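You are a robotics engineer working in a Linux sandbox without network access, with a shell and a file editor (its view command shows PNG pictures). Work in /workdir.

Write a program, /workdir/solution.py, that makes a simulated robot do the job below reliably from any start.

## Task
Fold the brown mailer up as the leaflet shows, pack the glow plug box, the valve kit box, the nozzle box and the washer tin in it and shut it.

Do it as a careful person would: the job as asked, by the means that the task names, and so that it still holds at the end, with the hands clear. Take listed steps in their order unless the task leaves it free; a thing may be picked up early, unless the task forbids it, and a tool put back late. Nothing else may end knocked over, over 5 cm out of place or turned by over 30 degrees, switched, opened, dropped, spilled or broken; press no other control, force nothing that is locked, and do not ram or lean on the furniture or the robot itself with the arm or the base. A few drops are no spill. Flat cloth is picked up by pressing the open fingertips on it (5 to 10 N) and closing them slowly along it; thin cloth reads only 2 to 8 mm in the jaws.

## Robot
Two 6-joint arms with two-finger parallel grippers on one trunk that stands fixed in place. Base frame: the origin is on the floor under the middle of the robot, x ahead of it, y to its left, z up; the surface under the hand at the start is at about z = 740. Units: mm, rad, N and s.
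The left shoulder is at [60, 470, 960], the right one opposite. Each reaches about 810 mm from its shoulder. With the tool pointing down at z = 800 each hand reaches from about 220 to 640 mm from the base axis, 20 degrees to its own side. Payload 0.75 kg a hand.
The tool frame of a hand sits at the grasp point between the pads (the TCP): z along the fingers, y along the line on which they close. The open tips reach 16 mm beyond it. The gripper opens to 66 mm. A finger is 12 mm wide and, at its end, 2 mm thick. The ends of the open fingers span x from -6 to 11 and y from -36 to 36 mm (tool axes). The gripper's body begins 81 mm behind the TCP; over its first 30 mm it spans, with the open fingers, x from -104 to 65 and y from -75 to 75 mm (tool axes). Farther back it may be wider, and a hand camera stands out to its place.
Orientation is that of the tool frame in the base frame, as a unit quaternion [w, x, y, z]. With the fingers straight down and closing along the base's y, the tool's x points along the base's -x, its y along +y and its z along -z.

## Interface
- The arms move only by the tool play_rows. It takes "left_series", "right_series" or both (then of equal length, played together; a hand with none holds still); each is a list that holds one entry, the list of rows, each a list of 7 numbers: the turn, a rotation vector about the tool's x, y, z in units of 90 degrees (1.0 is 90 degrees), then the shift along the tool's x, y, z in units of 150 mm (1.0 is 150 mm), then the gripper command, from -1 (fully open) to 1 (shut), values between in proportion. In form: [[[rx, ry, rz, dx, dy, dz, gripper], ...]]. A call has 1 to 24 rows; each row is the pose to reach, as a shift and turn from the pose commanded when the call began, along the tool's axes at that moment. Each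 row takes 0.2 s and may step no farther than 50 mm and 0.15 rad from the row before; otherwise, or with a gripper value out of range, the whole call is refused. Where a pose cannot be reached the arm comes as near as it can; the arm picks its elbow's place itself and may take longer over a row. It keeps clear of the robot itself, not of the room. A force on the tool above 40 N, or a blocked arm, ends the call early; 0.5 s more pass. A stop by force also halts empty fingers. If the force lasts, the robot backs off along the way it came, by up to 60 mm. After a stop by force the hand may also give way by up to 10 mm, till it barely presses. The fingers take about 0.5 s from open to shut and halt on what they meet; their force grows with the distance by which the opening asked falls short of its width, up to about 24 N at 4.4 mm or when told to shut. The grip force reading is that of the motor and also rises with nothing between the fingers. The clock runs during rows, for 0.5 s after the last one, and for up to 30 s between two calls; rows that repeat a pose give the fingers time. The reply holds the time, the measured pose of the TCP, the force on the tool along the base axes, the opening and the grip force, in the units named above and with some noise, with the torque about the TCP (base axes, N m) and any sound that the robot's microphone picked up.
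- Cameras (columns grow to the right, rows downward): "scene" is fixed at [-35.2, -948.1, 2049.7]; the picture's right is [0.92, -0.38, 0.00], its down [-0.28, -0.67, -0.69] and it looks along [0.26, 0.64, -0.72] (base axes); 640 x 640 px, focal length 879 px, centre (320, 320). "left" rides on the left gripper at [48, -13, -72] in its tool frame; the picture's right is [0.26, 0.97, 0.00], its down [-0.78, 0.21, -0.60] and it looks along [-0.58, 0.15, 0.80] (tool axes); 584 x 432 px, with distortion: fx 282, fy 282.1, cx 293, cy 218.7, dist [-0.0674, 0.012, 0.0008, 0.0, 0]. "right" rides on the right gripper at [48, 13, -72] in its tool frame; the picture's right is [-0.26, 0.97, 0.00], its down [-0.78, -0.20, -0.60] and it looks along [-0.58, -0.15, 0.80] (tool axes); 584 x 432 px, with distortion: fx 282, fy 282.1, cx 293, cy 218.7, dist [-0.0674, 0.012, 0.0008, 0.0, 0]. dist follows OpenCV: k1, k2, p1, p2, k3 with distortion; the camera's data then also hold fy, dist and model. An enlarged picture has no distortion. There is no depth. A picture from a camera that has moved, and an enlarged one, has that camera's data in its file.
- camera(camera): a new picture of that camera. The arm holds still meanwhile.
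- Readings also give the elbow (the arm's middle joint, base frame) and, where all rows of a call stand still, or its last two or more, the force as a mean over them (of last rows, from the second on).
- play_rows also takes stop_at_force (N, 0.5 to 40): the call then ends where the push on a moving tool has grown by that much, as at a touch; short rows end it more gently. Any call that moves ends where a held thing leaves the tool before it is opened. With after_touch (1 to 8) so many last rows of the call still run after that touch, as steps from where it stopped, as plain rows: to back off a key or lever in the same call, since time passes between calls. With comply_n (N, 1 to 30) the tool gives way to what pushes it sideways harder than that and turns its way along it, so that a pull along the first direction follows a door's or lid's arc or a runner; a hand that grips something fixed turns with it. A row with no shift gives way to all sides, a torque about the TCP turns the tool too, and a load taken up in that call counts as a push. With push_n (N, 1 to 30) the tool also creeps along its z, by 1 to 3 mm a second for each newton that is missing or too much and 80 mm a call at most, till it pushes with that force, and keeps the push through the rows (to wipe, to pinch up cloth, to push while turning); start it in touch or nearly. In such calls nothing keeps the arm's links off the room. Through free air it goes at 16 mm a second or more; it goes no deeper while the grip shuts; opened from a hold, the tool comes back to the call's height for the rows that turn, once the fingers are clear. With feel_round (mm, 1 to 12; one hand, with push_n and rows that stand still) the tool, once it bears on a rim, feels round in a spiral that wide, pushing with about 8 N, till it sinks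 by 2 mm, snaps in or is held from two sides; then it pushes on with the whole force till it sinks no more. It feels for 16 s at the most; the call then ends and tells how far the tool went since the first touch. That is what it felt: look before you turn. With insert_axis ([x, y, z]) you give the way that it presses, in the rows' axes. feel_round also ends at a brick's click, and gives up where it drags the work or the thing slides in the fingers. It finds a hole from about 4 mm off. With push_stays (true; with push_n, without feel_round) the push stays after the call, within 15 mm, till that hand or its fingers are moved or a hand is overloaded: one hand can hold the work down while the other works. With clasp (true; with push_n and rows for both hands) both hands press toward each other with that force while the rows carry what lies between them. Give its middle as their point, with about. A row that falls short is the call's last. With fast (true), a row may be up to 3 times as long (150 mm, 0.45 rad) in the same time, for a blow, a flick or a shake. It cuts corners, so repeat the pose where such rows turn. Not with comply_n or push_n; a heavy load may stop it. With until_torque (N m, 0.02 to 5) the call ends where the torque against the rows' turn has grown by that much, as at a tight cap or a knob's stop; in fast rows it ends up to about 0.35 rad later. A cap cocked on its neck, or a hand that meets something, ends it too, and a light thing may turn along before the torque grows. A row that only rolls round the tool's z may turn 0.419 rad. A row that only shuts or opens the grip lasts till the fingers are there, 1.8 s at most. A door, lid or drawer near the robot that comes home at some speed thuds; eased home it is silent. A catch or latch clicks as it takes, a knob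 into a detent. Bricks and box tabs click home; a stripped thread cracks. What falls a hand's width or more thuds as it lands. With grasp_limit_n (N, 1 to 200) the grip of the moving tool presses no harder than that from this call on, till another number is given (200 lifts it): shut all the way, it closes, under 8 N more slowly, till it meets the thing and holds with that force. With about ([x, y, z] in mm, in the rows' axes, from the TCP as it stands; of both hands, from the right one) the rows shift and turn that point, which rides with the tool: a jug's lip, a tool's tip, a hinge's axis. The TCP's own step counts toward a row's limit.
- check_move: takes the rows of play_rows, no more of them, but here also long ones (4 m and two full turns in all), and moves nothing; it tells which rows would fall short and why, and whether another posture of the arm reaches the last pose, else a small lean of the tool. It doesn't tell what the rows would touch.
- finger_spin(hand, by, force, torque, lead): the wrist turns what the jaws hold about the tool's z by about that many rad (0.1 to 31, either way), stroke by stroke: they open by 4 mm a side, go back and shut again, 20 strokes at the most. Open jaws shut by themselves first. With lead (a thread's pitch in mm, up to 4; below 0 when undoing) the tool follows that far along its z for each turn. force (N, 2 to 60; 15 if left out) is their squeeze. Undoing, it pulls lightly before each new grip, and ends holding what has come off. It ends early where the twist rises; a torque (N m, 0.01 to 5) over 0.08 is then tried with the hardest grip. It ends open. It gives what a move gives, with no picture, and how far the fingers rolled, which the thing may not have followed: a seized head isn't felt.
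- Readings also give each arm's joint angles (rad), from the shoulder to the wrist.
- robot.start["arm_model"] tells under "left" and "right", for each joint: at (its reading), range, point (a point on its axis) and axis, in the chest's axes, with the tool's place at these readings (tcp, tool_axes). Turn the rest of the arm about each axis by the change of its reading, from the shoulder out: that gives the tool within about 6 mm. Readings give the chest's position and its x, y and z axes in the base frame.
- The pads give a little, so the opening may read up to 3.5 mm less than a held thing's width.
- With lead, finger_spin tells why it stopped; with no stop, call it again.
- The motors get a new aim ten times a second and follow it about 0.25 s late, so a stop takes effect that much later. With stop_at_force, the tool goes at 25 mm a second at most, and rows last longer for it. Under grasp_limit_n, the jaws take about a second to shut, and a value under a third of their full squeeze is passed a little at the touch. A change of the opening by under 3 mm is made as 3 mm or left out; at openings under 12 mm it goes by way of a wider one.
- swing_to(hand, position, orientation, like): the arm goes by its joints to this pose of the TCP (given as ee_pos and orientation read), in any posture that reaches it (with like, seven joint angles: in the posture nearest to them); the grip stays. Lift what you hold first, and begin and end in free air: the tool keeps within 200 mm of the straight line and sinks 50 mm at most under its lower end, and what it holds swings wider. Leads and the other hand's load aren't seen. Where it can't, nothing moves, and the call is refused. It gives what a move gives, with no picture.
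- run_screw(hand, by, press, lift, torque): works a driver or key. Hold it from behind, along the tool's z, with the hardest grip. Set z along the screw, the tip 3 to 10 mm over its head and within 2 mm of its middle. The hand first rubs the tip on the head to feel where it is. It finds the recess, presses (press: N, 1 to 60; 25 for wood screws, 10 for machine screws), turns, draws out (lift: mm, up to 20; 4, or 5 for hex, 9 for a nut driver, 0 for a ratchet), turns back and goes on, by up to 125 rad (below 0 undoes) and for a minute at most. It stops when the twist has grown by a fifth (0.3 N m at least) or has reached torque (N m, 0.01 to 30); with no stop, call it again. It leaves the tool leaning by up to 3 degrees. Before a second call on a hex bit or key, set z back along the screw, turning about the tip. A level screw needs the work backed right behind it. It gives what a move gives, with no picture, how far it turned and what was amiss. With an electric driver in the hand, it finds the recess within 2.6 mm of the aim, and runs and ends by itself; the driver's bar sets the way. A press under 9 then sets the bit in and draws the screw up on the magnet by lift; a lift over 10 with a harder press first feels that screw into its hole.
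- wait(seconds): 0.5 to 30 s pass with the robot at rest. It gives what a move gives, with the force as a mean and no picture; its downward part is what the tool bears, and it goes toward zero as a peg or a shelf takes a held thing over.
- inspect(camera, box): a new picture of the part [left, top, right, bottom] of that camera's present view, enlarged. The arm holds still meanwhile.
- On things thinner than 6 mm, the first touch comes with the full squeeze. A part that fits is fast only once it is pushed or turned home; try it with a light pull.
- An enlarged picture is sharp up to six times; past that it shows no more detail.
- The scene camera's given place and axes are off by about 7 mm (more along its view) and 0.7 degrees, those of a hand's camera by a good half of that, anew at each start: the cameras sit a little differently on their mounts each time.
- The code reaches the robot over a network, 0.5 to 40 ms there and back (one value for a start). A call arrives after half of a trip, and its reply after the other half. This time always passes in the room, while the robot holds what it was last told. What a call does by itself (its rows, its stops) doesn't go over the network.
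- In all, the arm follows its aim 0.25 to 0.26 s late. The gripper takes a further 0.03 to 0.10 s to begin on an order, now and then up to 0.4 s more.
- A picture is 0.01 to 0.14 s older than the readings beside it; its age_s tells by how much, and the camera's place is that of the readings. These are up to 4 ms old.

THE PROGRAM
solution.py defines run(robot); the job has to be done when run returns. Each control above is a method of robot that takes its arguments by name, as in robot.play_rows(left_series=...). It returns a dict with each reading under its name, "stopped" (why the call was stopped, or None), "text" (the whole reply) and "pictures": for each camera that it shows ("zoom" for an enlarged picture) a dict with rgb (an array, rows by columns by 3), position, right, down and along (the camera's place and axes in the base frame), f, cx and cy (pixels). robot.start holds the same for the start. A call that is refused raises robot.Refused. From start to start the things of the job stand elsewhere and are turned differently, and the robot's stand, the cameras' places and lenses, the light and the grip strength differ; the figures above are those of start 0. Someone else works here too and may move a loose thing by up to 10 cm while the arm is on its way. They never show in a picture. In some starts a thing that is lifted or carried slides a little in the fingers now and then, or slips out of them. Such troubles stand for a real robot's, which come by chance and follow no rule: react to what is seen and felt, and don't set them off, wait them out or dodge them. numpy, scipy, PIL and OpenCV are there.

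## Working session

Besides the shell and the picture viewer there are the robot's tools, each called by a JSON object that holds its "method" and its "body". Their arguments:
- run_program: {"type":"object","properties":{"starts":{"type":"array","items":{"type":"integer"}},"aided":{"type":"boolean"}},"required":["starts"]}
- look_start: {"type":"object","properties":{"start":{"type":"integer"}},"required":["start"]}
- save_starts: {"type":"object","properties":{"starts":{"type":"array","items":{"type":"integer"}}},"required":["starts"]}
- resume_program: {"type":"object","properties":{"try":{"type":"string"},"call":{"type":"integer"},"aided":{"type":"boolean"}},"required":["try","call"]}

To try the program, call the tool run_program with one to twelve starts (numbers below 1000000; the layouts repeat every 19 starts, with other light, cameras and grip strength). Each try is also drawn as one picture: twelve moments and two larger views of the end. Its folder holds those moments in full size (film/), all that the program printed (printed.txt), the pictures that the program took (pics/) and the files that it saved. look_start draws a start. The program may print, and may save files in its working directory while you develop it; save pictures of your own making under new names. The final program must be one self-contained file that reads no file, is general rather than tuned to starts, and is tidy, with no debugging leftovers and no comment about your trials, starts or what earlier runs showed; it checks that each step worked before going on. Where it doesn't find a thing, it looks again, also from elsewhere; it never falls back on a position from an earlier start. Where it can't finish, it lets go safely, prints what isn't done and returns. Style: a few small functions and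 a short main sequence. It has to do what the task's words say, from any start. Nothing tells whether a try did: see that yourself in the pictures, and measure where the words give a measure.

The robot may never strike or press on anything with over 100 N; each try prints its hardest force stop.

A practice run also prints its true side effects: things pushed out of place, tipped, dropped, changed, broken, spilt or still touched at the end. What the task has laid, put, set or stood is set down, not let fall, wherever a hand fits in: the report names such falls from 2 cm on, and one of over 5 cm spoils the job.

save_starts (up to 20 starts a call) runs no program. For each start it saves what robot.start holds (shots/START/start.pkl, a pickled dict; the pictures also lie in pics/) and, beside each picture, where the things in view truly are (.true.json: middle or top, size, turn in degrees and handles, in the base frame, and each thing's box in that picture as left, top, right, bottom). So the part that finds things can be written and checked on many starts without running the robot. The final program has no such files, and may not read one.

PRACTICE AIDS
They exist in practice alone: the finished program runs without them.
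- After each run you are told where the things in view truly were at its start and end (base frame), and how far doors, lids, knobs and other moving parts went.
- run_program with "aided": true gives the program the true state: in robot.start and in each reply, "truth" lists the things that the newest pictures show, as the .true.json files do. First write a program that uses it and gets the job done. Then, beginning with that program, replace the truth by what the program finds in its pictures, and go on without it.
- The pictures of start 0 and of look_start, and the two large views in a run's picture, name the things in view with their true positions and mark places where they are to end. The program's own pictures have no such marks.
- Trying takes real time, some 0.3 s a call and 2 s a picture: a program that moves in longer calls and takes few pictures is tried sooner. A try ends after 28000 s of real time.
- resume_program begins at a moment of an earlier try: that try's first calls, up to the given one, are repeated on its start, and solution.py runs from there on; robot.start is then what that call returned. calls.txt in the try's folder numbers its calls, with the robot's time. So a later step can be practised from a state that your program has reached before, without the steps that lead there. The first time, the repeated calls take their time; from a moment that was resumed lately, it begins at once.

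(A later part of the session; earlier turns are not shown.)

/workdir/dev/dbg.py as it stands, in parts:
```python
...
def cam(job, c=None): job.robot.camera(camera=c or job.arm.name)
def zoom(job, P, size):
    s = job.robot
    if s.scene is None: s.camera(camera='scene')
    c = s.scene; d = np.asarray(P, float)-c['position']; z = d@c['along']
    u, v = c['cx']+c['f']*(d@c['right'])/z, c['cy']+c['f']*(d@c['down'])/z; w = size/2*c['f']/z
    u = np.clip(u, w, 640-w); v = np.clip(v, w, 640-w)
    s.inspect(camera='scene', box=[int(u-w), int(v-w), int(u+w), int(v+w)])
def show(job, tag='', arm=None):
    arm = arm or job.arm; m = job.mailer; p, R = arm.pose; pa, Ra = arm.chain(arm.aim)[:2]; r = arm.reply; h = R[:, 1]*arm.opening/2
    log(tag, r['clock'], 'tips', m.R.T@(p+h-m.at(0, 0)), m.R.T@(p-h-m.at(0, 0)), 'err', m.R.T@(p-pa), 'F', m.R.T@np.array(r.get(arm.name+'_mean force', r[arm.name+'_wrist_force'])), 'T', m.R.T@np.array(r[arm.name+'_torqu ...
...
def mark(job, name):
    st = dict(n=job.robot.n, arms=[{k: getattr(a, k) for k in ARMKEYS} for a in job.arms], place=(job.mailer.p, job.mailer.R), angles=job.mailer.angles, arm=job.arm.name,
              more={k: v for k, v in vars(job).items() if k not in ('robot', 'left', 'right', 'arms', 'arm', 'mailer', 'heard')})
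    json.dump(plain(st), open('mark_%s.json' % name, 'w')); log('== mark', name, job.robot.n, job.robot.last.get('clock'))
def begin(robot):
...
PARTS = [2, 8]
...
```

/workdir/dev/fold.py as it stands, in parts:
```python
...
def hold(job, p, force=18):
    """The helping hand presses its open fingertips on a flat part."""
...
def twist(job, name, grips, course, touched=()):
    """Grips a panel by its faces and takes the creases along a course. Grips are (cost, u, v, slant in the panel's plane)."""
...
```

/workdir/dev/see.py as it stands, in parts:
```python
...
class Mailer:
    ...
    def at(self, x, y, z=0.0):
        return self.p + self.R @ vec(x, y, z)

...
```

```bash
cd /workdir/dev; cat plan.py fold.py
```

```text
def block(near, far, step):
    """Points on a tapered block given by two rectangles (z, x from, x to, y from, y to)."""
    points = []
    for f in np.linspace(0, 1, int(abs(far[0] - near[0]) / step) + 2):
        z, x0, x1, y0, y1 = vec(*near) * (1 - f) + vec(*far) * f
        xs, ys = (np.linspace(a, b, int((b - a) / step) + 2) for a, b in ((x0, x1), (y0, y1)))
        points += [(x, y, z) for x in xs for y in ys if (f in (0, 1)) + (x in (x0, x1)) + (y in (y0, y1)) > 1]
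    return np.array(points)


JAW = np.vstack([block((0, -5, 5, 0, 2.4), (-62, -28, 20, 5, 27), 4.5), block((-68, -30, 25, 5, 27), (-88, -22, 17, 5, 27), 12)])
BODY = np.vstack([block((z0, *span), (z1, *span), 16) for z0, z1, *span in (
    (-88, -115, -22, 17, -75, 75), (-87, -108, 30, 61, -25, 25), (-113, -265, -40, 25, -30, 30), (-112, -153, -115, -50, -24, 24))])
HANDS = np.array([hand(lean, toward, spin) for lean in (0, 14, 28, 40, 50, 62, 75) for toward in range(0, 360 if lean else 1, 20 if lean > 20 else 45)
                  for spin in range(0, 360, 15)])


def jaws(gap):
    return np.vstack([(JAW + vec(0, gap / 2, 0)) * (1, s, 1) for s in (1, -1)])


def placed(points, p, R):
    return np.asarray(p)[..., None, :] + points @ np.swapaxes(R, -1, -2)


def off_panel(name, R, t, P):
    """How far points lie beyond a panel's outline, and how far inward of its middle plane."""
    outline, L = PANELS[name][3], ((P - t) @ R).astype("f4")
    side = np.roll(outline, -1, 0) - outline
    out = side[:, ::-1] * (1, -1) / np.linalg.norm(side, axis=1)[:, None]
    return np.max([L[..., 0] * x + L[..., 1] * y - d for (x, y), d in zip(out.tolist(), (outline * out).sum(1).tolist())], 0), L[..., 2] - 1.5


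def crowding(job, arm, p, R, gap, mailer, touched=(), berth=5):
    """A cost for each pose that grows as the hand nears the room's things, the other hand and panels it is not to touch."""
    body, fingers = placed(BODY, p, R), placed(jaws(gap), p, R)
    other = job.right if arm is job.left else job.left
    rival = cKDTree(placed(np.vstack([BODY, jaws(other.opening)[::4]]), *other.pose))
    clear = [(job.bench.headroom(body).min(-1) - 4) / 18, job.bench.headroom(fingers).min(-1) / berth + 1.2 * (berth < 6),
             rival.query(np.concatenate([body[..., ::3, :], fingers[..., ::12, :]], -2), distance_upper_bound=45)[0].min(-1) / 30 - 0.5]
    for name, E, t in zip(NAMES, *mailer.frames()):
        if E[2, 2] < 0.99 or (E @ PANELS[name][1] + t)[2] > TABLE + 12:
            for P, room in [(body, max(18, berth))] + [(fingers, berth)] * (name not in touched):
                beyond, inward = off_panel(name, E, t, P)
                clear.append((np.hypot(beyond.clip(0), inward).min(-1) - room / 3) / room * 1.5)
    CLEAR[:] = clear
    return 4 * (1 - np.min(clear, 0).clip(-1, 1)) ** 2


def strain(q, room):
    """A cost that grows as the arm nears the limits of its joints or a straight wrist."""
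    return np.inf if room < 0.08 or abs(q[4]) < 0.2 else max(0.2 * (q[4] < 0), 1 - room / 0.5, 1 - abs(q[4]) / 0.7)


def choose(job, arm, build, options, touched=()):
    """The option that suits the arm best, with the joint angles it begins at. Each option begins with its own cost."""
    best = (6, None, None)
    for (own, *option), bend in product(sorted(options), (1, -1)):
        if own >= best[0]:
            break
        ways, mailers = build(*option)
        solved = [arm.solve(p, R, np.full(6, bend)) for p, R, *_ in ways]
        cost = own + max(strain(*s) for s in solved) + 9 * (np.abs(np.diff([q for q, _ in solved], axis=0)) > 1.3).any()
        if cost < best[0] and (cost := cost + max(crowding(job, arm, *w[:3], m, touched) for w, m in zip(ways, mailers))) < best[0]:
            best = (cost, option, solved[0][0])
    log('choose', round(best[0], 2), best[1])
    if best[0] > 2: explain(job, arm, build, [best[1]] if best[1] else [o[1:] for o in sorted(options)[:2]], touched)
    if best[1] is None:
        raise Failed(f"the {arm.name} hand has no way to get there")
    return best[1:]


def thread(job, arm, stages, touched=()):
    """Picks one pose from each stage (positions, axes, own costs, opening, mailer), so that the arm passes easily through them all."""
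    total, before, picks = np.zeros(1), None, []
    for p, R, own, gap, mailer in stages:
        index = np.flatnonzero(own < 3)
        found = [(k, q, own[k] + strain(q, room)) for k in index for bend in (1, -1) for q, room in [arm.solve(p[k], R[k], np.full(6, bend))]]
        found = [f for f in found if f[2] < 4]
        if not found:
            raise Failed(f"the {arm.name} hand cannot reach {np.round(p[0])}")
        index, q, cost = map(np.array, zip(*found))
        cost += crowding(job, arm, p[index], R[index], gap, mailer, touched)
        step = np.zeros((len(q), 1)) if before is None else cdist(q, before, "sqeuclidean")
        step = total + 0.4 * step + 0.3 * step ** 2
        picks.append((index, step.argmin(1), q, cost))
        total, before = cost + step.min(1), q
    k, chosen = total.argmin(), []
    for index, back, q, cost in picks[::-1]:
        chosen.insert(0, (index[k], q[k], cost[k]))
        k = back[k]
    log('thread', round(total.min(), 2), [round(float(c[2]), 1) for c in chosen])
    return [c[0] for c in chosen], chosen[0][1]


def go(job, arm, q):
    """Takes the hand to joint angles above the work, by the lowest clear way."""
    def path(a, b, step):
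        n = int(np.abs(b - a) @ vec(18, 18, 13, 8, 8, 8) / step) + 1
        return [a + (b - a) * k / n for k in range(1, n + 1)]

    def crowded(lift):
        raised = [arm.aim - lift, q - lift]
        p, R = map(np.array, zip(*[arm.chain(a)[:2] for a in path(arm.aim, raised[0], 1) + path(*raised, 1.5) + path(raised[1], q, 1)]))
        return crowding(job, arm, p, R, arm.gap, job.mailer, (), 25).sum() + lift[1]

    lift = min((vec(0, a, -a * b, 0, 0, 0) for a, b in ((0, 0), (0.12, 0), (0.25, 0), (0.4, 0), (0.3, 0.5), (0.55, 0.5))), key=crowded)
    rows = lambda a, b: [(x, arm.gap, np.zeros(3)) for x in path(a, b, 1)]
    log('go', lift[1:3], round(crowded(lift), 1))
    job.play({arm: rows(arm.aim, arm.aim - lift) + rows(arm.aim - lift, q - lift) + rows(q - lift, q) + rows(q, q)})


def look(job, doubts, arm=None, spread=(8, 8, 3, 0.01, 0.01, 0.03), reaches=(24, 16, 10, 6, 4, 3, 2)):
    view = job.picture(arm or job.arm)
    m, quality = fit(view, job.mailer, doubts, reaches, spread)
    log('look', round(quality, 2), view.matched[1].sum(), job.mailer.R.T @ (m.p - job.mailer.p), round(m.bearing - job.mailer.bearing, 1), {k: round(m.angles[k]) for k in doubts})
    overlay(view, m, '%03d' % job.robot.n)
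    job.mailer = m
    if 'scene' in DEBUG: cam(job, 'scene')


def lever(job, name, spots):
    """With one fingertip pressed down behind the crease and the other at the panel's edge, the hand rolls and raises the panel."""
    def pose(spot, flip, roll, gap, up=0, press=0, squeeze=0):
        p, R = job.mailer.bent({name: 0}).frame(name)
        return (p + R @ (vec(-back, spot, 1.5 + up) + Ry(-roll) @ vec(gap / 2, 0, 0)), R @ Ry(-roll) @ Rz(90 * flip) @ DOWN,
                gap - squeeze, -press * UP)

    def build(spot, flip, most):
        return ([pose(spot, flip, 0, 66, 60)] + [pose(spot, flip, most * k / 2, gap) for k in range(3)],
                [job.mailer.bent({name: start + most * k / 2}) for k in (0, 0, 1, 2)])

    arm, start, level = job.arm, job.mailer.angles[name], 0
    _, at, way, outline = PANELS[name]
    span = ((outline - at[:2]) @ way[:2]).max() * np.cos(np.radians(start)) + start / 40
    back = min(12, 63.5 - span - start / 12)
    gap = back + span
    (*place, most), like = choose(job, arm, build, [((50 - m) / 10, s, f, m) for s in spots for f in (1, -1) for m in (50, 44, 38)], [name])
    go(job, arm, arm.solve(*pose(*place, -2, 66, 25 + start)[:2], like)[0])
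    look(job, {})
    job.move(arm, pose(*place, 1, 66, 6))
    if start < 4:
        heights = []
        for roll, end, up in ((-7, 1, 5), (2, -1, 0)):
            job.move(arm, pose(*place, roll, 66, up + 5), pose(*place, roll, 66, up), pose(*place, roll, 66, up, 9), step=4, rest=1)
            (p, R), (crease, axes) = arm.pose, job.mailer.frame(name)
            heights.append((p + R[:, 1] * np.sign(R[:, 1] @ axes[:, 0]) * end * 33 - crease) @ axes[:, 2])
        level = np.degrees((heights[0] - heights[1]) / 64) + 0.5
    job.move(arm, pose(*place, level + 1, 66), pose(*place, level, 66, 0, 24), step=4, rest=1)
    job.move(arm, pose(*place, level, gap, 0, 24, 5), step=2, rest=2, grasp_limit_n=8); dbg(job, 'shut')
    job.move(arm, *[pose(*place, roll, gap, 0, 24, 5) for roll in np.linspace(0, most, 13)[1:]], step=8, rest=2); dbg(job, 'peak')
    job.move(arm, pose(*place, most / 2, gap, 0, 12), pose(*place, most / 2, 66, 0, 6), rest=1, step=10, grasp_limit_n=200)
    job.move(arm, pose(*place, most / 4, 66), pose(*place, 0, 66, 8), pose(*place, 0, 66, 62))


def hold(job, p, force=18):
    """The helping hand presses its open fingertips on a flat part."""
    def build(lean, turn):
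        toward = np.degrees(np.arctan2(*(arm.points[1] - p)[1::-1])) + turn
        return [(p + UP * (up + 5 * np.sin(np.radians(lean))), hand(lean, toward, toward), 60) for up in (90, 6, 0)], [job.mailer] * 3

    arm = job.right
    option, like = choose(job, arm, build, [(abs(lean - 35) / 40 + abs(turn) / 60, lean, turn) for lean in range(20, 53, 4) for turn in (-20, 0, 20)])
    ways = build(*option)[0]
    go(job, arm, like)
    job.move(arm, ways[1])
    job.move(arm, ways[2], (*ways[2], -force * UP), step=4, rest=1)


def let_go(job, arm):
    p, R = arm.chain(arm.aim)[:2]
    job.move(arm, (p, R, None, np.zeros(3)), (p + 3 * UP,), (p + 10 * UP,), (p + 90 * UP,))


def steps(course, size):
    """Crease angles along a course, which gives a list of angles for each crease, at most size degrees apart."""
    keys = np.array(list(course.values()), float).T
    rows = [keys[:1]] + [np.linspace(a, b, int(np.abs(b - a).max() / size) + 2)[1:] for a, b in zip(keys, keys[1:])]
    return [dict(zip(course, row)) for row in np.vstack(rows)]


def twist(job, name, grips, course, touched=()):
    """Grips a panel by its faces and takes the creases along a course. Grips are (cost, u, v, slant in the panel's plane)."""
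    def pose(angles, u, v, slant, flip, gap=0, out=0):
        p, R = job.mailer.bent(angles).frame(name)
        axes = R @ Rz(slant) @ Ry(-90) @ Rz(90 * flip)
        return p + R @ vec(u, v, 0) - out * axes[:, 2], axes, gap

    def build(*grip):
        return [pose(states[0], *grip, 30, 70)] + [pose(s, *grip) for s in states], [job.mailer] + [job.mailer.bent(s) for s in states]

    arm, states = job.arm, steps(course, 28)
    grip, like = choose(job, arm, build, [(*g, flip) for g in grips for flip in (1, -1)], [name, *touched])
    go(job, arm, like)
    look(job, {})
    job.move(arm, pose(states[0], *grip, 30, 50), pose(states[0], *grip, 30), step=12)
    job.move(arm, pose(states[0], *grip), rest=3, grasp_limit_n=200); log('gripped', arm.opening)
    for part in np.array_split(steps({k: v[:-1] for k, v in course.items()}, 6), PARTS[0]):
        job.move(arm, *[pose(s, *grip) for s in part], step=10); log(np.array(list(part[-1].values())))
    job.move(arm, (), rest=10); zoom(job, job.mailer.at(30, 30, 40), 450)
    job.move(arm, *[pose(s, *grip) for s in steps({k: v[-2:] for k, v in course.items()}, 9)], pose(states[-1], *grip, 20), rest=2)
    job.move(arm, pose(states[-1], *grip, 20, 70))
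    job.mailer = job.mailer.bent(states[-1])


def drag(job, target):
    """Slides the mailer to a place with both fingertips pressed on its base."""
    def pose(f, x, y, lean, toward, spin, up=0, press=0):
        m = between(job.mailer, target, f)
        return m.at(x, y, 3 + up + 5 * np.sin(np.radians(lean))), m.R @ hand(lean, toward, toward + spin), 66, -press * UP

    def build(*option):
        ways = [pose(0, *option, 80)] + [pose(f, *option) for f in np.linspace(0, 1, 5)] + [pose(1, *option, 80)]
        return ways, [between(job.mailer, target, f) for f in (0, 0, 0.25, 0.5, 0.75, 1, 1)]

    arm = job.arm
    option, like = choose(job, arm, build, [(lean / 60, 0, 0, lean, toward, spin) for lean in (0, 12, 24) for toward in range(0, 360, 30) for spin in (0, 180)])
    go(job, arm, like)
    look(job, {})
    job.move(arm, pose(0, *option, 5))
    job.move(arm, pose(0, *option), pose(0, *option, 0, 10), step=4, rest=1)
    job.move(arm, *[pose(f, *option, 0, 10) for f in np.linspace(0, 1, 9)[1:]], step=10, rest=1)
    let_go(job, arm)
    job.mailer = target
    look(job, {})


def between(a, b, f):
    return Mailer(a.p + f * (b.p - a.p), turn(f * rotvec(b.R @ a.R.T)) @ a.R, a.angles)
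```

```bash
cd /workdir/dev; cat dbg.py m5.py m6.py mk.sh fk.sh l2.sh mont.py
```

```text
import json, base64, zlib, pickle
np.set_printoptions(precision=1, suppress=True, linewidth=200)
def log(*a):
    with open('log.txt', 'a') as f: print(*a, file=f)
ABBR = lambda n: ''.join(w[0] for w in n.replace('brown mailer ', '').split()).upper()
JOBS = [None]
class Spy:
    def __init__(s, robot, n): s.robot, s.n, s.start, s.Refused, s.T, s.scene, s.line = robot, n, robot.start, robot.Refused, {}, None, ''
    def __getattr__(s, name):
        def call(**k):
            try: r = getattr(s.robot, name)(**k)
            except s.Refused as e:
                log('  REFUSED', name, e); raise
            s.n += 1; s.last = r
            if 'scene' in r.get('pictures', {}): s.scene = r['pictures']['scene']
            extra = [l for l in r['text'].split('\n') if l and not l.startswith(('left_', 'right_', 'chest', 'clock', 'left joints', 'right joints', 'stops so'))]
            if (extra or r['stopped']) and name not in ('camera', 'inspect'): log('  TXT', s.n, r.get('clock'), extra, r['stopped'])
            if r.get('truth'):
                T = {t['name']: t for t in r['truth']}; s.T.update(T); b = T.get('brown mailer')
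                line = ' '.join('%s=%.0f' % (ABBR(n), t['now']) for n, t in sorted(T.items()) if 'now' in t and abs(t['now']) > .5) + ' ' + str(b and (*b['centre'], b['yaw']+90, b['tilt']))
                new = {ABBR(n): t['now'] for n, t in s.T.items() if 'now' in t}; old = s.line or {}
                if b: new.update(x=b['centre'][0], y=b['centre'][1], z=b['centre'][2], yaw=b['yaw']+90, tilt=b['tilt'])
                ch = {k: v for k, v in new.items() if abs(v - old.get(k, 0)) > (2.5 if v > 20 else 1.5)}
                if ch: log('   #%d' % s.n, ' '.join('%s=%.0f' % kv for kv in ch.items()))
                s.line = {**old, **ch}
            return r
        return call
def cam(job, c=None): job.robot.camera(camera=c or job.arm.name)
def zoom(job, P, size):
    s = job.robot
    if s.scene is None: s.camera(camera='scene')
    c = s.scene; d = np.asarray(P, float)-c['position']; z = d@c['along']
    u, v = c['cx']+c['f']*(d@c['right'])/z, c['cy']+c['f']*(d@c['down'])/z; w = size/2*c['f']/z
    u = np.clip(u, w, 640-w); v = np.clip(v, w, 640-w)
    s.inspect(camera='scene', box=[int(u-w), int(v-w), int(u+w), int(v+w)])
def show(job, tag='', arm=None):
    arm = arm or job.arm; m = job.mailer; p, R = arm.pose; pa, Ra = arm.chain(arm.aim)[:2]; r = arm.reply; h = R[:, 1]*arm.opening/2
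    log(tag, r['clock'], 'tips', m.R.T@(p+h-m.at(0, 0)), m.R.T@(p-h-m.at(0, 0)), 'err', m.R.T@(p-pa), 'F', m.R.T@np.array(r.get(arm.name+'_mean force', r[arm.name+'_wrist_force'])), 'T', m.R.T@np.array(r[arm.name+'_torque'])*10, 'op', arm.opening, r[arm.name+'_finger_force'])
def overlay(view, m, tag):
    im = np.ascontiguousarray(view.picture['rgb'][..., ::-1]); im = (255*(im/255.)**.8).astype('u1')
    idx, ok = view.matched
    for (u, v), o in zip(view.project(m.rim(view.p)[0][idx]), ok): cv2.circle(im, (int(u*16), int(v*16)), 14, (255, 255, 0) if o else (0, 0, 255), -1, cv2.LINE_AA, 4)
    cv2.imwrite('ov_%s.jpg' % tag, im)
def plain(o):
    if isinstance(o, Bench): return {'B': base64.b64encode(zlib.compress(pickle.dumps({k: np.round(v).astype('i2') if np.ndim(v) == 2 else v for k, v in vars(o).items()}))).decode()}
    if isinstance(o, np.ndarray): return {'@': o.tolist()}
    if isinstance(o, tuple): return {'()': [plain(x) for x in o]}
    if isinstance(o, list): return [plain(x) for x in o]
    if isinstance(o, dict): return {k: plain(v) for k, v in o.items()}
    return o.item() if isinstance(o, np.generic) else o
def unplain(o):
    if isinstance(o, list): return [unplain(x) for x in o]
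    if not isinstance(o, dict): return o
    if 'B' in o:
        b = Bench.__new__(Bench); vars(b).update(pickle.loads(zlib.decompress(base64.b64decode(o['B'])))); return b
    return np.array(o['@']) if '@' in o else tuple(unplain(x) for x in o['()']) if '()' in o else {k: unplain(v) for k, v in o.items()}
ARMKEYS = 'offset q0 limits points axes R0 p0 zero lean load cmd aim gap mount lens wrist links'.split()
def mark(job, name):
    st = dict(n=job.robot.n, arms=[{k: getattr(a, k) for k in ARMKEYS} for a in job.arms], place=(job.mailer.p, job.mailer.R), angles=job.mailer.angles, arm=job.arm.name,
              more={k: v for k, v in vars(job).items() if k not in ('robot', 'left', 'right', 'arms', 'arm', 'mailer', 'heard')})
    json.dump(plain(st), open('mark_%s.json' % name, 'w')); log('== mark', name, job.robot.n, job.robot.last.get('clock'))
def begin(robot):
    st = unplain(globals().get('STATE'))
    spy = Spy(robot, st['n'] if st else 0); spy.last = robot.start
    if not st:
        JOBS[0] = Job(spy); return JOBS[0]
    job = JOBS[0] = Job.__new__(Job); job.robot, job.heard, job.arms = spy, '', []
    for name, d in zip(('left', 'right'), st['arms']):
        a = Arm.__new__(Arm); a.name, a.side = name, 1 if name == 'left' else -1; a.offset = np.zeros(3); vars(a).update(d)
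        if 'links' not in d:
            t, _, _, (_, s, e, _, w, _) = a.chain(np.zeros(6)); u = e-s; a.wrist, a.links = t-w, (np.linalg.norm(u), np.linalg.norm(w-e), np.arctan2(u[0], u[2]))
        a.read(robot.start); job.arms.append(a)
    job.left, job.right = job.arms; job.arm = getattr(job, st['arm']); job.mailer = Mailer(*st['place'], st['angles']); vars(job).update(st['more'])
    return job
TRUE = {'front': 'front wall', 'back': 'back wall', 'lid': 'lid', 'flap': 'tuck flap'}
for s_, w_ in (('L', 'left'), ('R', 'right')):
    TRUE.update({k+s_: w_+' '+v for k, v in {'front ear': 'front ear', 'back ear': 'back ear', 'wing': 'lid wing', 'outer': 'outer wall', 'top': 'wall top', 'inner': 'inner wall'}.items()})
def truth(job):
    for k, v in TRUE.items():
        t = job.robot.T.get('brown mailer '+v)
        if t: job.mailer.angles[k] = t['now']
DEBUG = []
def dbg(job, tag):
    if tag in DEBUG: show(job, tag)
    if tag+'!' in DEBUG: show(job, tag); cam(job)
PARTS = [2, 8]
QMIN = [0.7]
def T(job, *names): return {n: job.robot.T.get('brown mailer ' + TRUE[n], {}).get('now') for n in names}
FAKE = lambda job: 'ake' in str(type(job.robot.robot))
CLEAR = []
def why(job, arm, w, m, touched):
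    c = crowding(job, arm, *w[:3], m, touched); names = ['room', 'floor', 'rival']
    for name, E, t in zip(NAMES, *m.frames()):
        if E[2, 2] < 0.99 or (E @ PANELS[name][1] + t)[2] > TABLE + 12: names += [name] + [name + '/f'] * (name not in touched)
    return '%s=%.1f' % (names[np.argmin(CLEAR)], c) if c > .3 else ''
def explain(job, arm, build, options, touched):
    for o in options:
        ways, ms = build(*o); out = []
        for w, m in zip(ways, ms):
            q, room = arm.solve(*w[:2]); s = strain(q, room); out.append(('%.1f%s' % (s, q) if s > .9 else '') + why(job, arm, w, m, touched))
        log('  why', o, out)
def draw_bench(job, path='bench.png'):
    b = job.bench; im = np.dstack([np.where(b.clear < 0, b.height * 2, 0), np.where(b.clear > 0, 80 + b.clear / 2, 0), 150 * (b.board > 0) + 100 * (b.support(np.indices(b.clear.shape).transpose(1, 2, 0) * 4 + b.corner) < 0)]).clip(0, 255).astype('u1')
    for i, j in ((job.mailer.rim(UP * 1e5)[0][:, :2] - b.corner) / 4).round().astype(int): im[i, j] = 255
    cv2.imwrite(path, im[::-1, ::-1])
def run(robot):
    job = begin(robot); L, Rt = job.arms; m = job.mailer
    drag(job, Mailer(m.at(22, -42), m.R, m.angles))
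    for name, spots in (('front', (-40, 40)), ('back earL', (7,))):
        for rest in (25, 42):
            lever(job, name, spots); cam(job); truth(job)
            if FAKE(job): job.mailer.angles[name] = rest
    look(job, {}); mark(job, 'lev')
    hold(job, job.mailer.at(0, -160, 3)); show(job, 'hold', Rt)
    e = 'back earL'; S = lambda *rows: dict(zip(('back', e), zip(*rows))); PARTS[0] = 4
    twist(job, e, [(abs(s + 37) / 20, 18, v, s) for s in (-30, -35, -40, -45, -50) for v in (0, -6)], S((0, 56), (25, 56), (50, 50), (70, 40), (92, 30), (44, 30)), ['back', 'wingL'])
    cam(job); mark(job, 'tw1')
    twist(job, e, [(abs(s + 55) / 20, u, v, s) for s in (-45, -50, -55, -60) for u in (24, 30) for v in (2, -3)], S((44, 30), (60, 15), (80, 0), (100, 0), (118, 0), (134, 0), (69, 10)), ['back', 'wingL'])
    cam(job); mark(job, 'tw'); zoom(job, job.mailer.at(30, 30, 40), 450)
def run(robot):
    job = begin(robot); L, Rt = job.arms; m = job.mailer; DEBUG[:] = ['shut!', 'peak!']
    for k in range(2):
        lever(job, 'back earL', (7,)); cam(job); truth(job); mark(job, 'e%d' % k)
#!/bin/bash
# mk.sh main.py [run mark]
cd /workdir/dev; cat base.py see.py job.py plan.py $(ls fold.py pack.py 2>/dev/null) dbg.py $1 > /workdir/solution.py
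if [ -n "$2" ]; then d=$(ls -d /workdir/runs/$2* | head -1); python3 -c "
import json; s=json.load(open('$d/mark_$3.json')); open('/workdir/solution.py','a').write('\nSTATE = %r\n'%s); print('$(basename $d)', s['n'])"; fi
python3 -m py_compile /workdir/solution.py; rm -rf /workdir/__pycache__
#!/bin/bash
cd /workdir/dev; python3 fake.py ${1:-0}; sed -E 's/ +/ /g; s/\[ /[/g' /tmp/fk/log.txt | grep -Ev "^(\{|look|go|cal)" | cut -c1-${2:-260}
#!/bin/bash
/workdir/dev/lg.sh "$1" ${2:-130} | paste -sd'|' | sed 's/|choose/\nchoose/g; s/| #[0-9]*/;/g'
import sys,glob,cv2,numpy as np,os
# usage: mont.py run_dir|last pattern cols cell [from to]
d=sys.argv[1]
if d=='last': d=sorted(glob.glob('/workdir/runs/*'))[-1]
elif not os.path.isdir(d): d=glob.glob('/workdir/runs/'+d+'*')[0]
fs=sorted(glob.glob(d+'/pics/'+sys.argv[2]+'.png')); fs=[f for f in fs if '/000_' not in f]
cols=int(sys.argv[3]); cell=int(sys.argv[4])
if len(sys.argv)>5:
    if ',' in sys.argv[5]: fs=[fs[int(i)] for i in sys.argv[5].split(',') if i]
    else: fs=fs[int(sys.argv[5]):(int(sys.argv[6]) if len(sys.argv)>6 else None)]
ims=[]
for f in fs:
    im=cv2.imread(f); s=cell/max(im.shape[:2]); im=cv2.resize(im,None,fx=s,fy=s,interpolation=cv2.INTER_AREA)
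    g=float(os.environ.get('GAMMA',0.75)); im=(255*(im/255.)**g).astype('u1')
    o=np.zeros((int(cell*.74)+1 if all("left" in x or "right" in x for x in fs) else cell,cell,3),"u1"); o[:im.shape[0],:im.shape[1]]=im[:cell,:cell]; cv2.putText(o,os.path.basename(f)[:-4],(3,14),0,.45,(0,255,255)); ims.append(o)
while len(ims)%cols: ims.append(ims[0]*0)
cv2.imwrite('/workdir/pics/m.png',np.vstack([np.hstack(ims[i:i+cols]) for i in range(0,len(ims),cols)])); print(len(fs),d)
```

```bash
cd /workdir/dev; cat > m7.py <<'EOF'
def run(robot):
    job = begin(robot); L, Rt = job.arms; m = job.mailer
    hold(job, job.mailer.at(0, -160, 3)); show(job, 'hold', Rt); mark(job, 'held')
    e = 'back earL'; S = lambda *rows: dict(zip(('back', e), zip(*rows))); PARTS[0] = 4
    twist(job, e, [(abs(s + 37) / 20, 18, v, s) for s in (-30, -35, -40, -45, -50) for v in (0, -6)], S((0, 56), (25, 56), (50, 50), (70, 40), (92, 30), (44, 30)), ['back', 'wingL'])
    cam(job); mark(job, 'tw1')
    twist(job, e, [(abs(s + 55) / 20, u, v, s) for s in (-45, -50, -55, -60) for u in (24, 30) for v in (2, -3)], S((44, 30), (60, 15), (80, 0), (100, 0), (118, 0), (134, 0), (69, 10)), ['back', 'wingL'])
    cam(job); mark(job, 'tw'); zoom(job, job.mailer.at(30, 30, 40), 450)
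EOF
./mk.sh m7.py 042 e1; ./fk.sh; cat fake.py | head -60; cat lg.sh
```

```text
042_start0 107
ok 0 29 calls 5 pics 80 s
choose 0.48 [28, 0]
hold 15.5 tips [-23.4 -141.2 5.5] [23.3 -178.8 5.2] err [-0. 0. 0.] F [0.2 -1. -0.1] T [-0.1 0.4 0.1] op 60.0 0.0
== mark held 112 15.5
choose 1.15 [18, -6, -30, 1]
gripped 2.5
[20. 56.]
[45. 51.2]
[70. 40.]
[92. 30.]
== mark tw1 130 56.7
choose 1.2 [30, -3, -55, 1]
gripped 2.5
[65. 11.2]
[90. 0.]
[113.5 0. ]
[134. 0.]
== mark tw 143 79.89999999999999
# dry run of solution.py against a kinematic stand-in that draws what the program believes
import sys,pickle,json,numpy as np,os,cv2,traceback
os.makedirs('/tmp/fk',exist_ok=True); os.chdir('/tmp/fk'); open('log.txt','w').close()
ns={}; exec(compile(open('/workdir/solution.py').read(),'/workdir/solution.py','exec'),ns)
from scipy.spatial.transform import Rotation as Rot
class Fake:
    class Refused(Exception): pass
    def __init__(s,n):
        s.start=pickle.load(open(f'/workdir/shots/{n}/start.pkl','rb')); s.things=json.load(open(f'/workdir/shots/{n}/pics/000_scene.true.json'))['things']
        t=[t for t in s.things if t['name']=='brown mailer'][0]; s.place=(*t['centre'][:2],t['yaw']+90)
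        s.r={k:v for k,v in s.start.items() if k!='pictures'}; s.A={h:ns['Arm'](h,s.start) for h in ('left','right')}; s.t=0; s.calls=0; s.pics=0; s.trail=[]
        st=ns['unplain'](ns.get('STATE'))
        if st:
            for h,d in zip(('left','right'),st['arms']): s.A[h].raw=d['aim']-d['zero']; s.set(h,*d['cmd']); s.r[h+'_opening']=d['gap']
            s.start.update(s.r)
    def set(s,h,p,R,q=None):
        a=s.A[h]; a.cmd=(p,R); q,m=a.solve(p+R@ns['TIP'],R,a.raw if q is None else q); a.raw=q
        job=ns['JOBS'][0]
        if job is not None:
            b=getattr(job,h)
            if not hasattr(b,'fix'): pass
        s.r[h+'_joint angles']=np.insert(q,2,0).tolist(); s.r[h+'_ee_pos']=p.tolist(); s.r[h+'_orientation']=np.roll(Rot.from_matrix(R).as_quat(),1).tolist()
    def rep(s):
        job=ns['JOBS'][0]; s.calls+=1; s.r['clock']=round(s.t,1); s.r['text']='clock'; s.r['stopped']=None
        for a in job.arms: p,R=a.chain(a.aim-a.zero)[:2]; p=p-a.offset; s.r[a.name+'_ee_pos']=(p-R@ns['TIP']).tolist(); s.r[a.name+'_orientation']=np.roll(Rot.from_matrix(R).as_quat(),1).tolist(); s.r[a.name+'_joint angles']=np.insert(a.aim-a.zero,2,0).tolist(); s.r[a.name+'_opening']=max(s.r[a.name+'_opening'],2.5)
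        return dict(s.r)
    def play_rows(s,left_series=None,right_series=None,**k):
        for h,S in (('left',left_series),('right',right_series)):
            if S is None: continue
            p0,R0=s.A[h].cmd; pp,RR=p0,R0; n=len(S[0])
            for row in S[0]:
                p=p0+R0@np.array(row[3:6])*150; R=R0@Rot.from_rotvec(np.array(row[:3])*np.pi/2).as_matrix()
                assert np.linalg.norm(p-pp)<50 and Rot.from_matrix(RR.T@R).magnitude()<.15,('step',p-pp,Rot.from_matrix(RR.T@R).magnitude())
                pp,RR=p,R; s.r[h+'_opening']=33*(1-row[6])
            s.set(h,p,R)
        s.t+=.5+.2*n; return s.rep()
    def swing_to(s,hand,position,orientation,like=None):
        s.set(hand,np.array(position),Rot.from_quat(np.roll(orientation,-1)).as_matrix(),np.delete(like,2)); s.t+=2; return s.rep()
    def wait(s,seconds): s.t+=seconds; return s.rep()
    def camera(s,camera):
        job=ns['JOBS'][0]; pic=dict(s.start['pictures'][camera]); s.pics+=1
        if camera!='scene':
            a=getattr(job,camera); p,R=a.chain(a.raw)[:2]; p,R=p-a.offset+R@a.mount[0],R@a.mount[1]; pic.update(position=p.tolist(),right=R[:,0],down=R[:,1],along=R[:,2])
            m=job.mailer if any(job.mailer.angles.values()) or ns.get('STATE') or np.linalg.norm(job.mailer.p[:2]-s.place[:2])>30 else ns['Mailer'](np.r_[s.place[:2],740],ns['Rz'](s.place[2]))
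            v=ns['View'](pic,a.eye(a.q) if ns.get('STATE') or m is job.mailer else None); im=np.zeros_like(pic['rgb']); im[:]=(85,125,95); polys=[]
            for R,t,(_,_,_,o) in zip(*m.frames(),ns['PANELS'].values()):
                o=np.concatenate([np.linspace(a,b,8,endpoint=False) for a,b in zip(o,np.roll(o,-1,0))])
                z=1.5+1.5*np.sign(((v.p-t)@R)[2]-1.5); P=np.c_[o,np.full(len(o),z)]@R.T+t; polys.append((P[:,2].max()>746,-np.linalg.norm(P.mean(0)-v.p),v.project(P),.6+.4*abs(R[:,2]@[.3,.4,.87])))
            for _,_,uv,k in sorted(polys,key=lambda p:p[:2]): cv2.fillPoly(im,[(uv.clip(-2000,2000)*16).astype('i4')],(205*k,165*k,120*k),cv2.LINE_AA,4)
            pic['rgb']=im
        return dict(clock=s.t,text='',stopped=None,pictures={camera:pic})
    def inspect(s,camera,box): return dict(clock=s.t,text='',stopped=None,pictures={'zoom':s.start['pictures'][camera]})
for n in sys.argv[1:]:
    ns['JOBS'][0]=None; ns['fit_lens']=lambda *a:None; f=Fake(int(n))
    try: ns['run'](f); print('ok',n,f.calls,'calls',f.pics,'pics',round(f.t),'s')
    except Exception as e: print(n,'FAILED',repr(e),[(f.name,f.lineno) for f in traceback.extract_tb(e.__traceback__)[1:]])
#!/bin/bash
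d=$(ls -d /workdir/runs/${1:-}* | tail -1); sed -E 's/ +/ /g; s/\[ /[/g; s/\.0([ ,)])/\1/g; s/\. / /g' $d/log.txt | cut -c1-${2:-150}
```

{"method": "resume_program", "body": {"try": "042_start0", "call": 107, "aided": true}}

```text
start 0: the program ran to its end; ended at 241 s after 37 calls; force stops 0; side effects: mailer right side is still touched; mailer right inner is still touched; picture: runs/043_start0/film.png
truly, at the start (base frame, mm): brown mailer middle [368.0, 226.0, 741.0], turned -86.0 degrees; glow plug box middle [544.0, -130.0, 762.0], turned -83.0 degrees; brown mailer inside top [372.0, 227.0, 743.0], turned -86.0 degrees; valve kit box middle [478.0, -105.0, 761.0], turned -83.0 degrees; nozzle box middle [362.0, -106.0, 762.0], turned -89.0 degrees; washer tin middle [418.0, -182.0, 761.0], turned -86.0 degrees; spares board middle [452.0, -137.0, 746.0], turned -86.0 degrees; blue cloth middle [396.0, -345.0, 758.0], its own corners [[513.0, -305.0, 751.0], [476.0, -386.0, 741.0], [299.0, -335.0, 741.0], [396.0, -254.0, 748.0]], 26% lying open; brown mailer right front ear middle [294.0, 108.0, 741.0], turned to -0.0 degrees (shut 90.0, open 0.0); brown mailer right outer wall middle [376.0, 104.0, 741.0], turned to -0.0 degrees (shut 90.0, open 0.0); brown mailer right wall top middle [378.0, 72.0, 741.0], turned to 0.0 degrees (shut 90.0, open 0.0); brown mailer front wall middle [285.0, 221.0, 741.0], turned to 0.0 degrees (shut 90.0, open 0.0); brown mailer right inner wall middle [380.0, 40.0, 741.0], turned to 0.0 degrees (shut 90.0, open 0.0); brown mailer right back ear middle [456.0, 118.0, 741.0], turned to 0.0 degrees (shut 90.0, open 0.0); brown mailer back wall middle [451.0, 232.0, 741.0], turned to -0.0 degrees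 (shut 90.0, open 0.0); brown mailer left front ear middle [279.0, 335.0, 741.0], turned to -0.0 degrees (shut 90.0, open 0.0)
truly, at the end (base frame, mm): brown mailer middle [390.0, 193.0, 741.0], turned -85.0 degrees; glow plug box middle [544.0, -130.0, 762.0], turned -83.0 degrees; brown mailer inside top [394.0, 193.0, 743.0], turned -85.0 degrees; valve kit box middle [478.0, -105.0, 761.0], turned -83.0 degrees; nozzle box middle [362.0, -106.0, 762.0], turned -89.0 degrees; washer tin middle [418.0, -182.0, 761.0], turned -86.0 degrees; brown mailer right wall top middle [403.0, 38.0, 741.0], turned to 0.0 degrees (shut 90.0, open 0.0); brown mailer right inner wall middle [405.0, 7.0, 741.0], turned to 0.0 degrees (shut 90.0, open 0.0); brown mailer right outer wall middle [400.0, 71.0, 741.0], turned to -0.0 degrees (shut 90.0, open 0.0); brown mailer left lid wing middle [472.0, 303.0, 846.0], turned to 0.1 degrees (shut 90.0, open 0.0); brown mailer right back ear middle [462.0, 85.0, 768.0], turned to 0.0 degrees (shut 90.0, open 0.0); brown mailer right front ear middle [323.0, 73.0, 758.0], turned to 0.0 degrees (shut 90.0, open 0.0); brown mailer left back ear middle [438.0, 310.0, 769.0], turned to 13.1 degrees (shut 90.0, open 0.0); brown mailer left wall top middle [377.0, 347.0, 742.0], turned to 0.2 degrees (shut 90.0, open 0.0); brown mailer left inner wall middle [374.0, 379.0, 742.0], turned to -0.0 degrees (shut 90.0, open 0.0); brown mailer left outer wall middle [380.0, 315.0, 742.0], turned to 0.1 degrees (shut 90.0, open 0.0)
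truly, parts that move: brown mailer right front ear turns from 90 (shut) to 0 (open) degrees: -0 at the start, -0 to -0 on the way, 0 at the end; brown mailer right outer wall turns from 90 (shut) to 0 (open) degrees: -0 at the start, -0 to 0.5 on the way, -0 at the end; brown mailer right wall top turns from 90 (shut) to 0 (open) degrees: 0 at the start, 0 to 0.1 on the way, 0 at the end; brown mailer front wall turns from 90 (shut) to 0 (open) degrees: 0 at the start, 0 to 36 on the way, 35.9 at the end; brown mailer right inner wall turns from 90 (shut) to 0 (open) degrees: 0 at the start, 0 to 0 on the way, 0 at the end; brown mailer right back ear turns from 90 (shut) to 0 (open) degrees: 0 at the start, 0 to 0 on the way, 0 at the end; brown mailer back wall turns from 90 (shut) to 0 (open) degrees: -0 at the start, -0 to 41.7 on the way, 41.7 at the end; brown mailer left front ear turns from 90 (shut) to 0 (open) degrees: -0 at the start, -0 to -0 on the way, 0 at the end
```

```bash
cd /workdir/dev; ./l2.sh; python3 mont.py last '*' 4 390
```

```text
choose 0.48 [28, 0]|go [0 0.] 0.0; LBE=39 FW=36 x=388 y=193 z=742 yaw=5|hold 174.5 tips [-26.2 -142.7 2.1] [20.6 -180.1 1.7] err [-2.8 -1.3 -3.5] F [-0.4 -0.1 11.1] T [-0.6 -0.3 -1.7] op 59.9 0.1|== mark held 112 174.5
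choose 1.15 [18, -6, -30, 1]|go [0 0.] 0.0|look 0.84 129 [-0.6 1.3 -4.2] -0.8 {}; LBE=34; LBE=56|gripped 2.1; BW=18|[20 56.]; LBE=51 BW=42|[45 51.2]; LBE=40|[70 40.]; LBE=32|[92 30.]|== mark tw1 130 None
choose 1.23 [30, -3, -55, 1]|go [0 0.] 0.0|look 0.9 73 [1 0.9 0.9] 0.3 {}|gripped 2.1; LBE=11|[65 11.2]; LBE=1|[90 0.]|[113.5 0 ]|[134 0.]; LBE=13|== mark tw 143 None
9 /workdir/runs/043_start0
```

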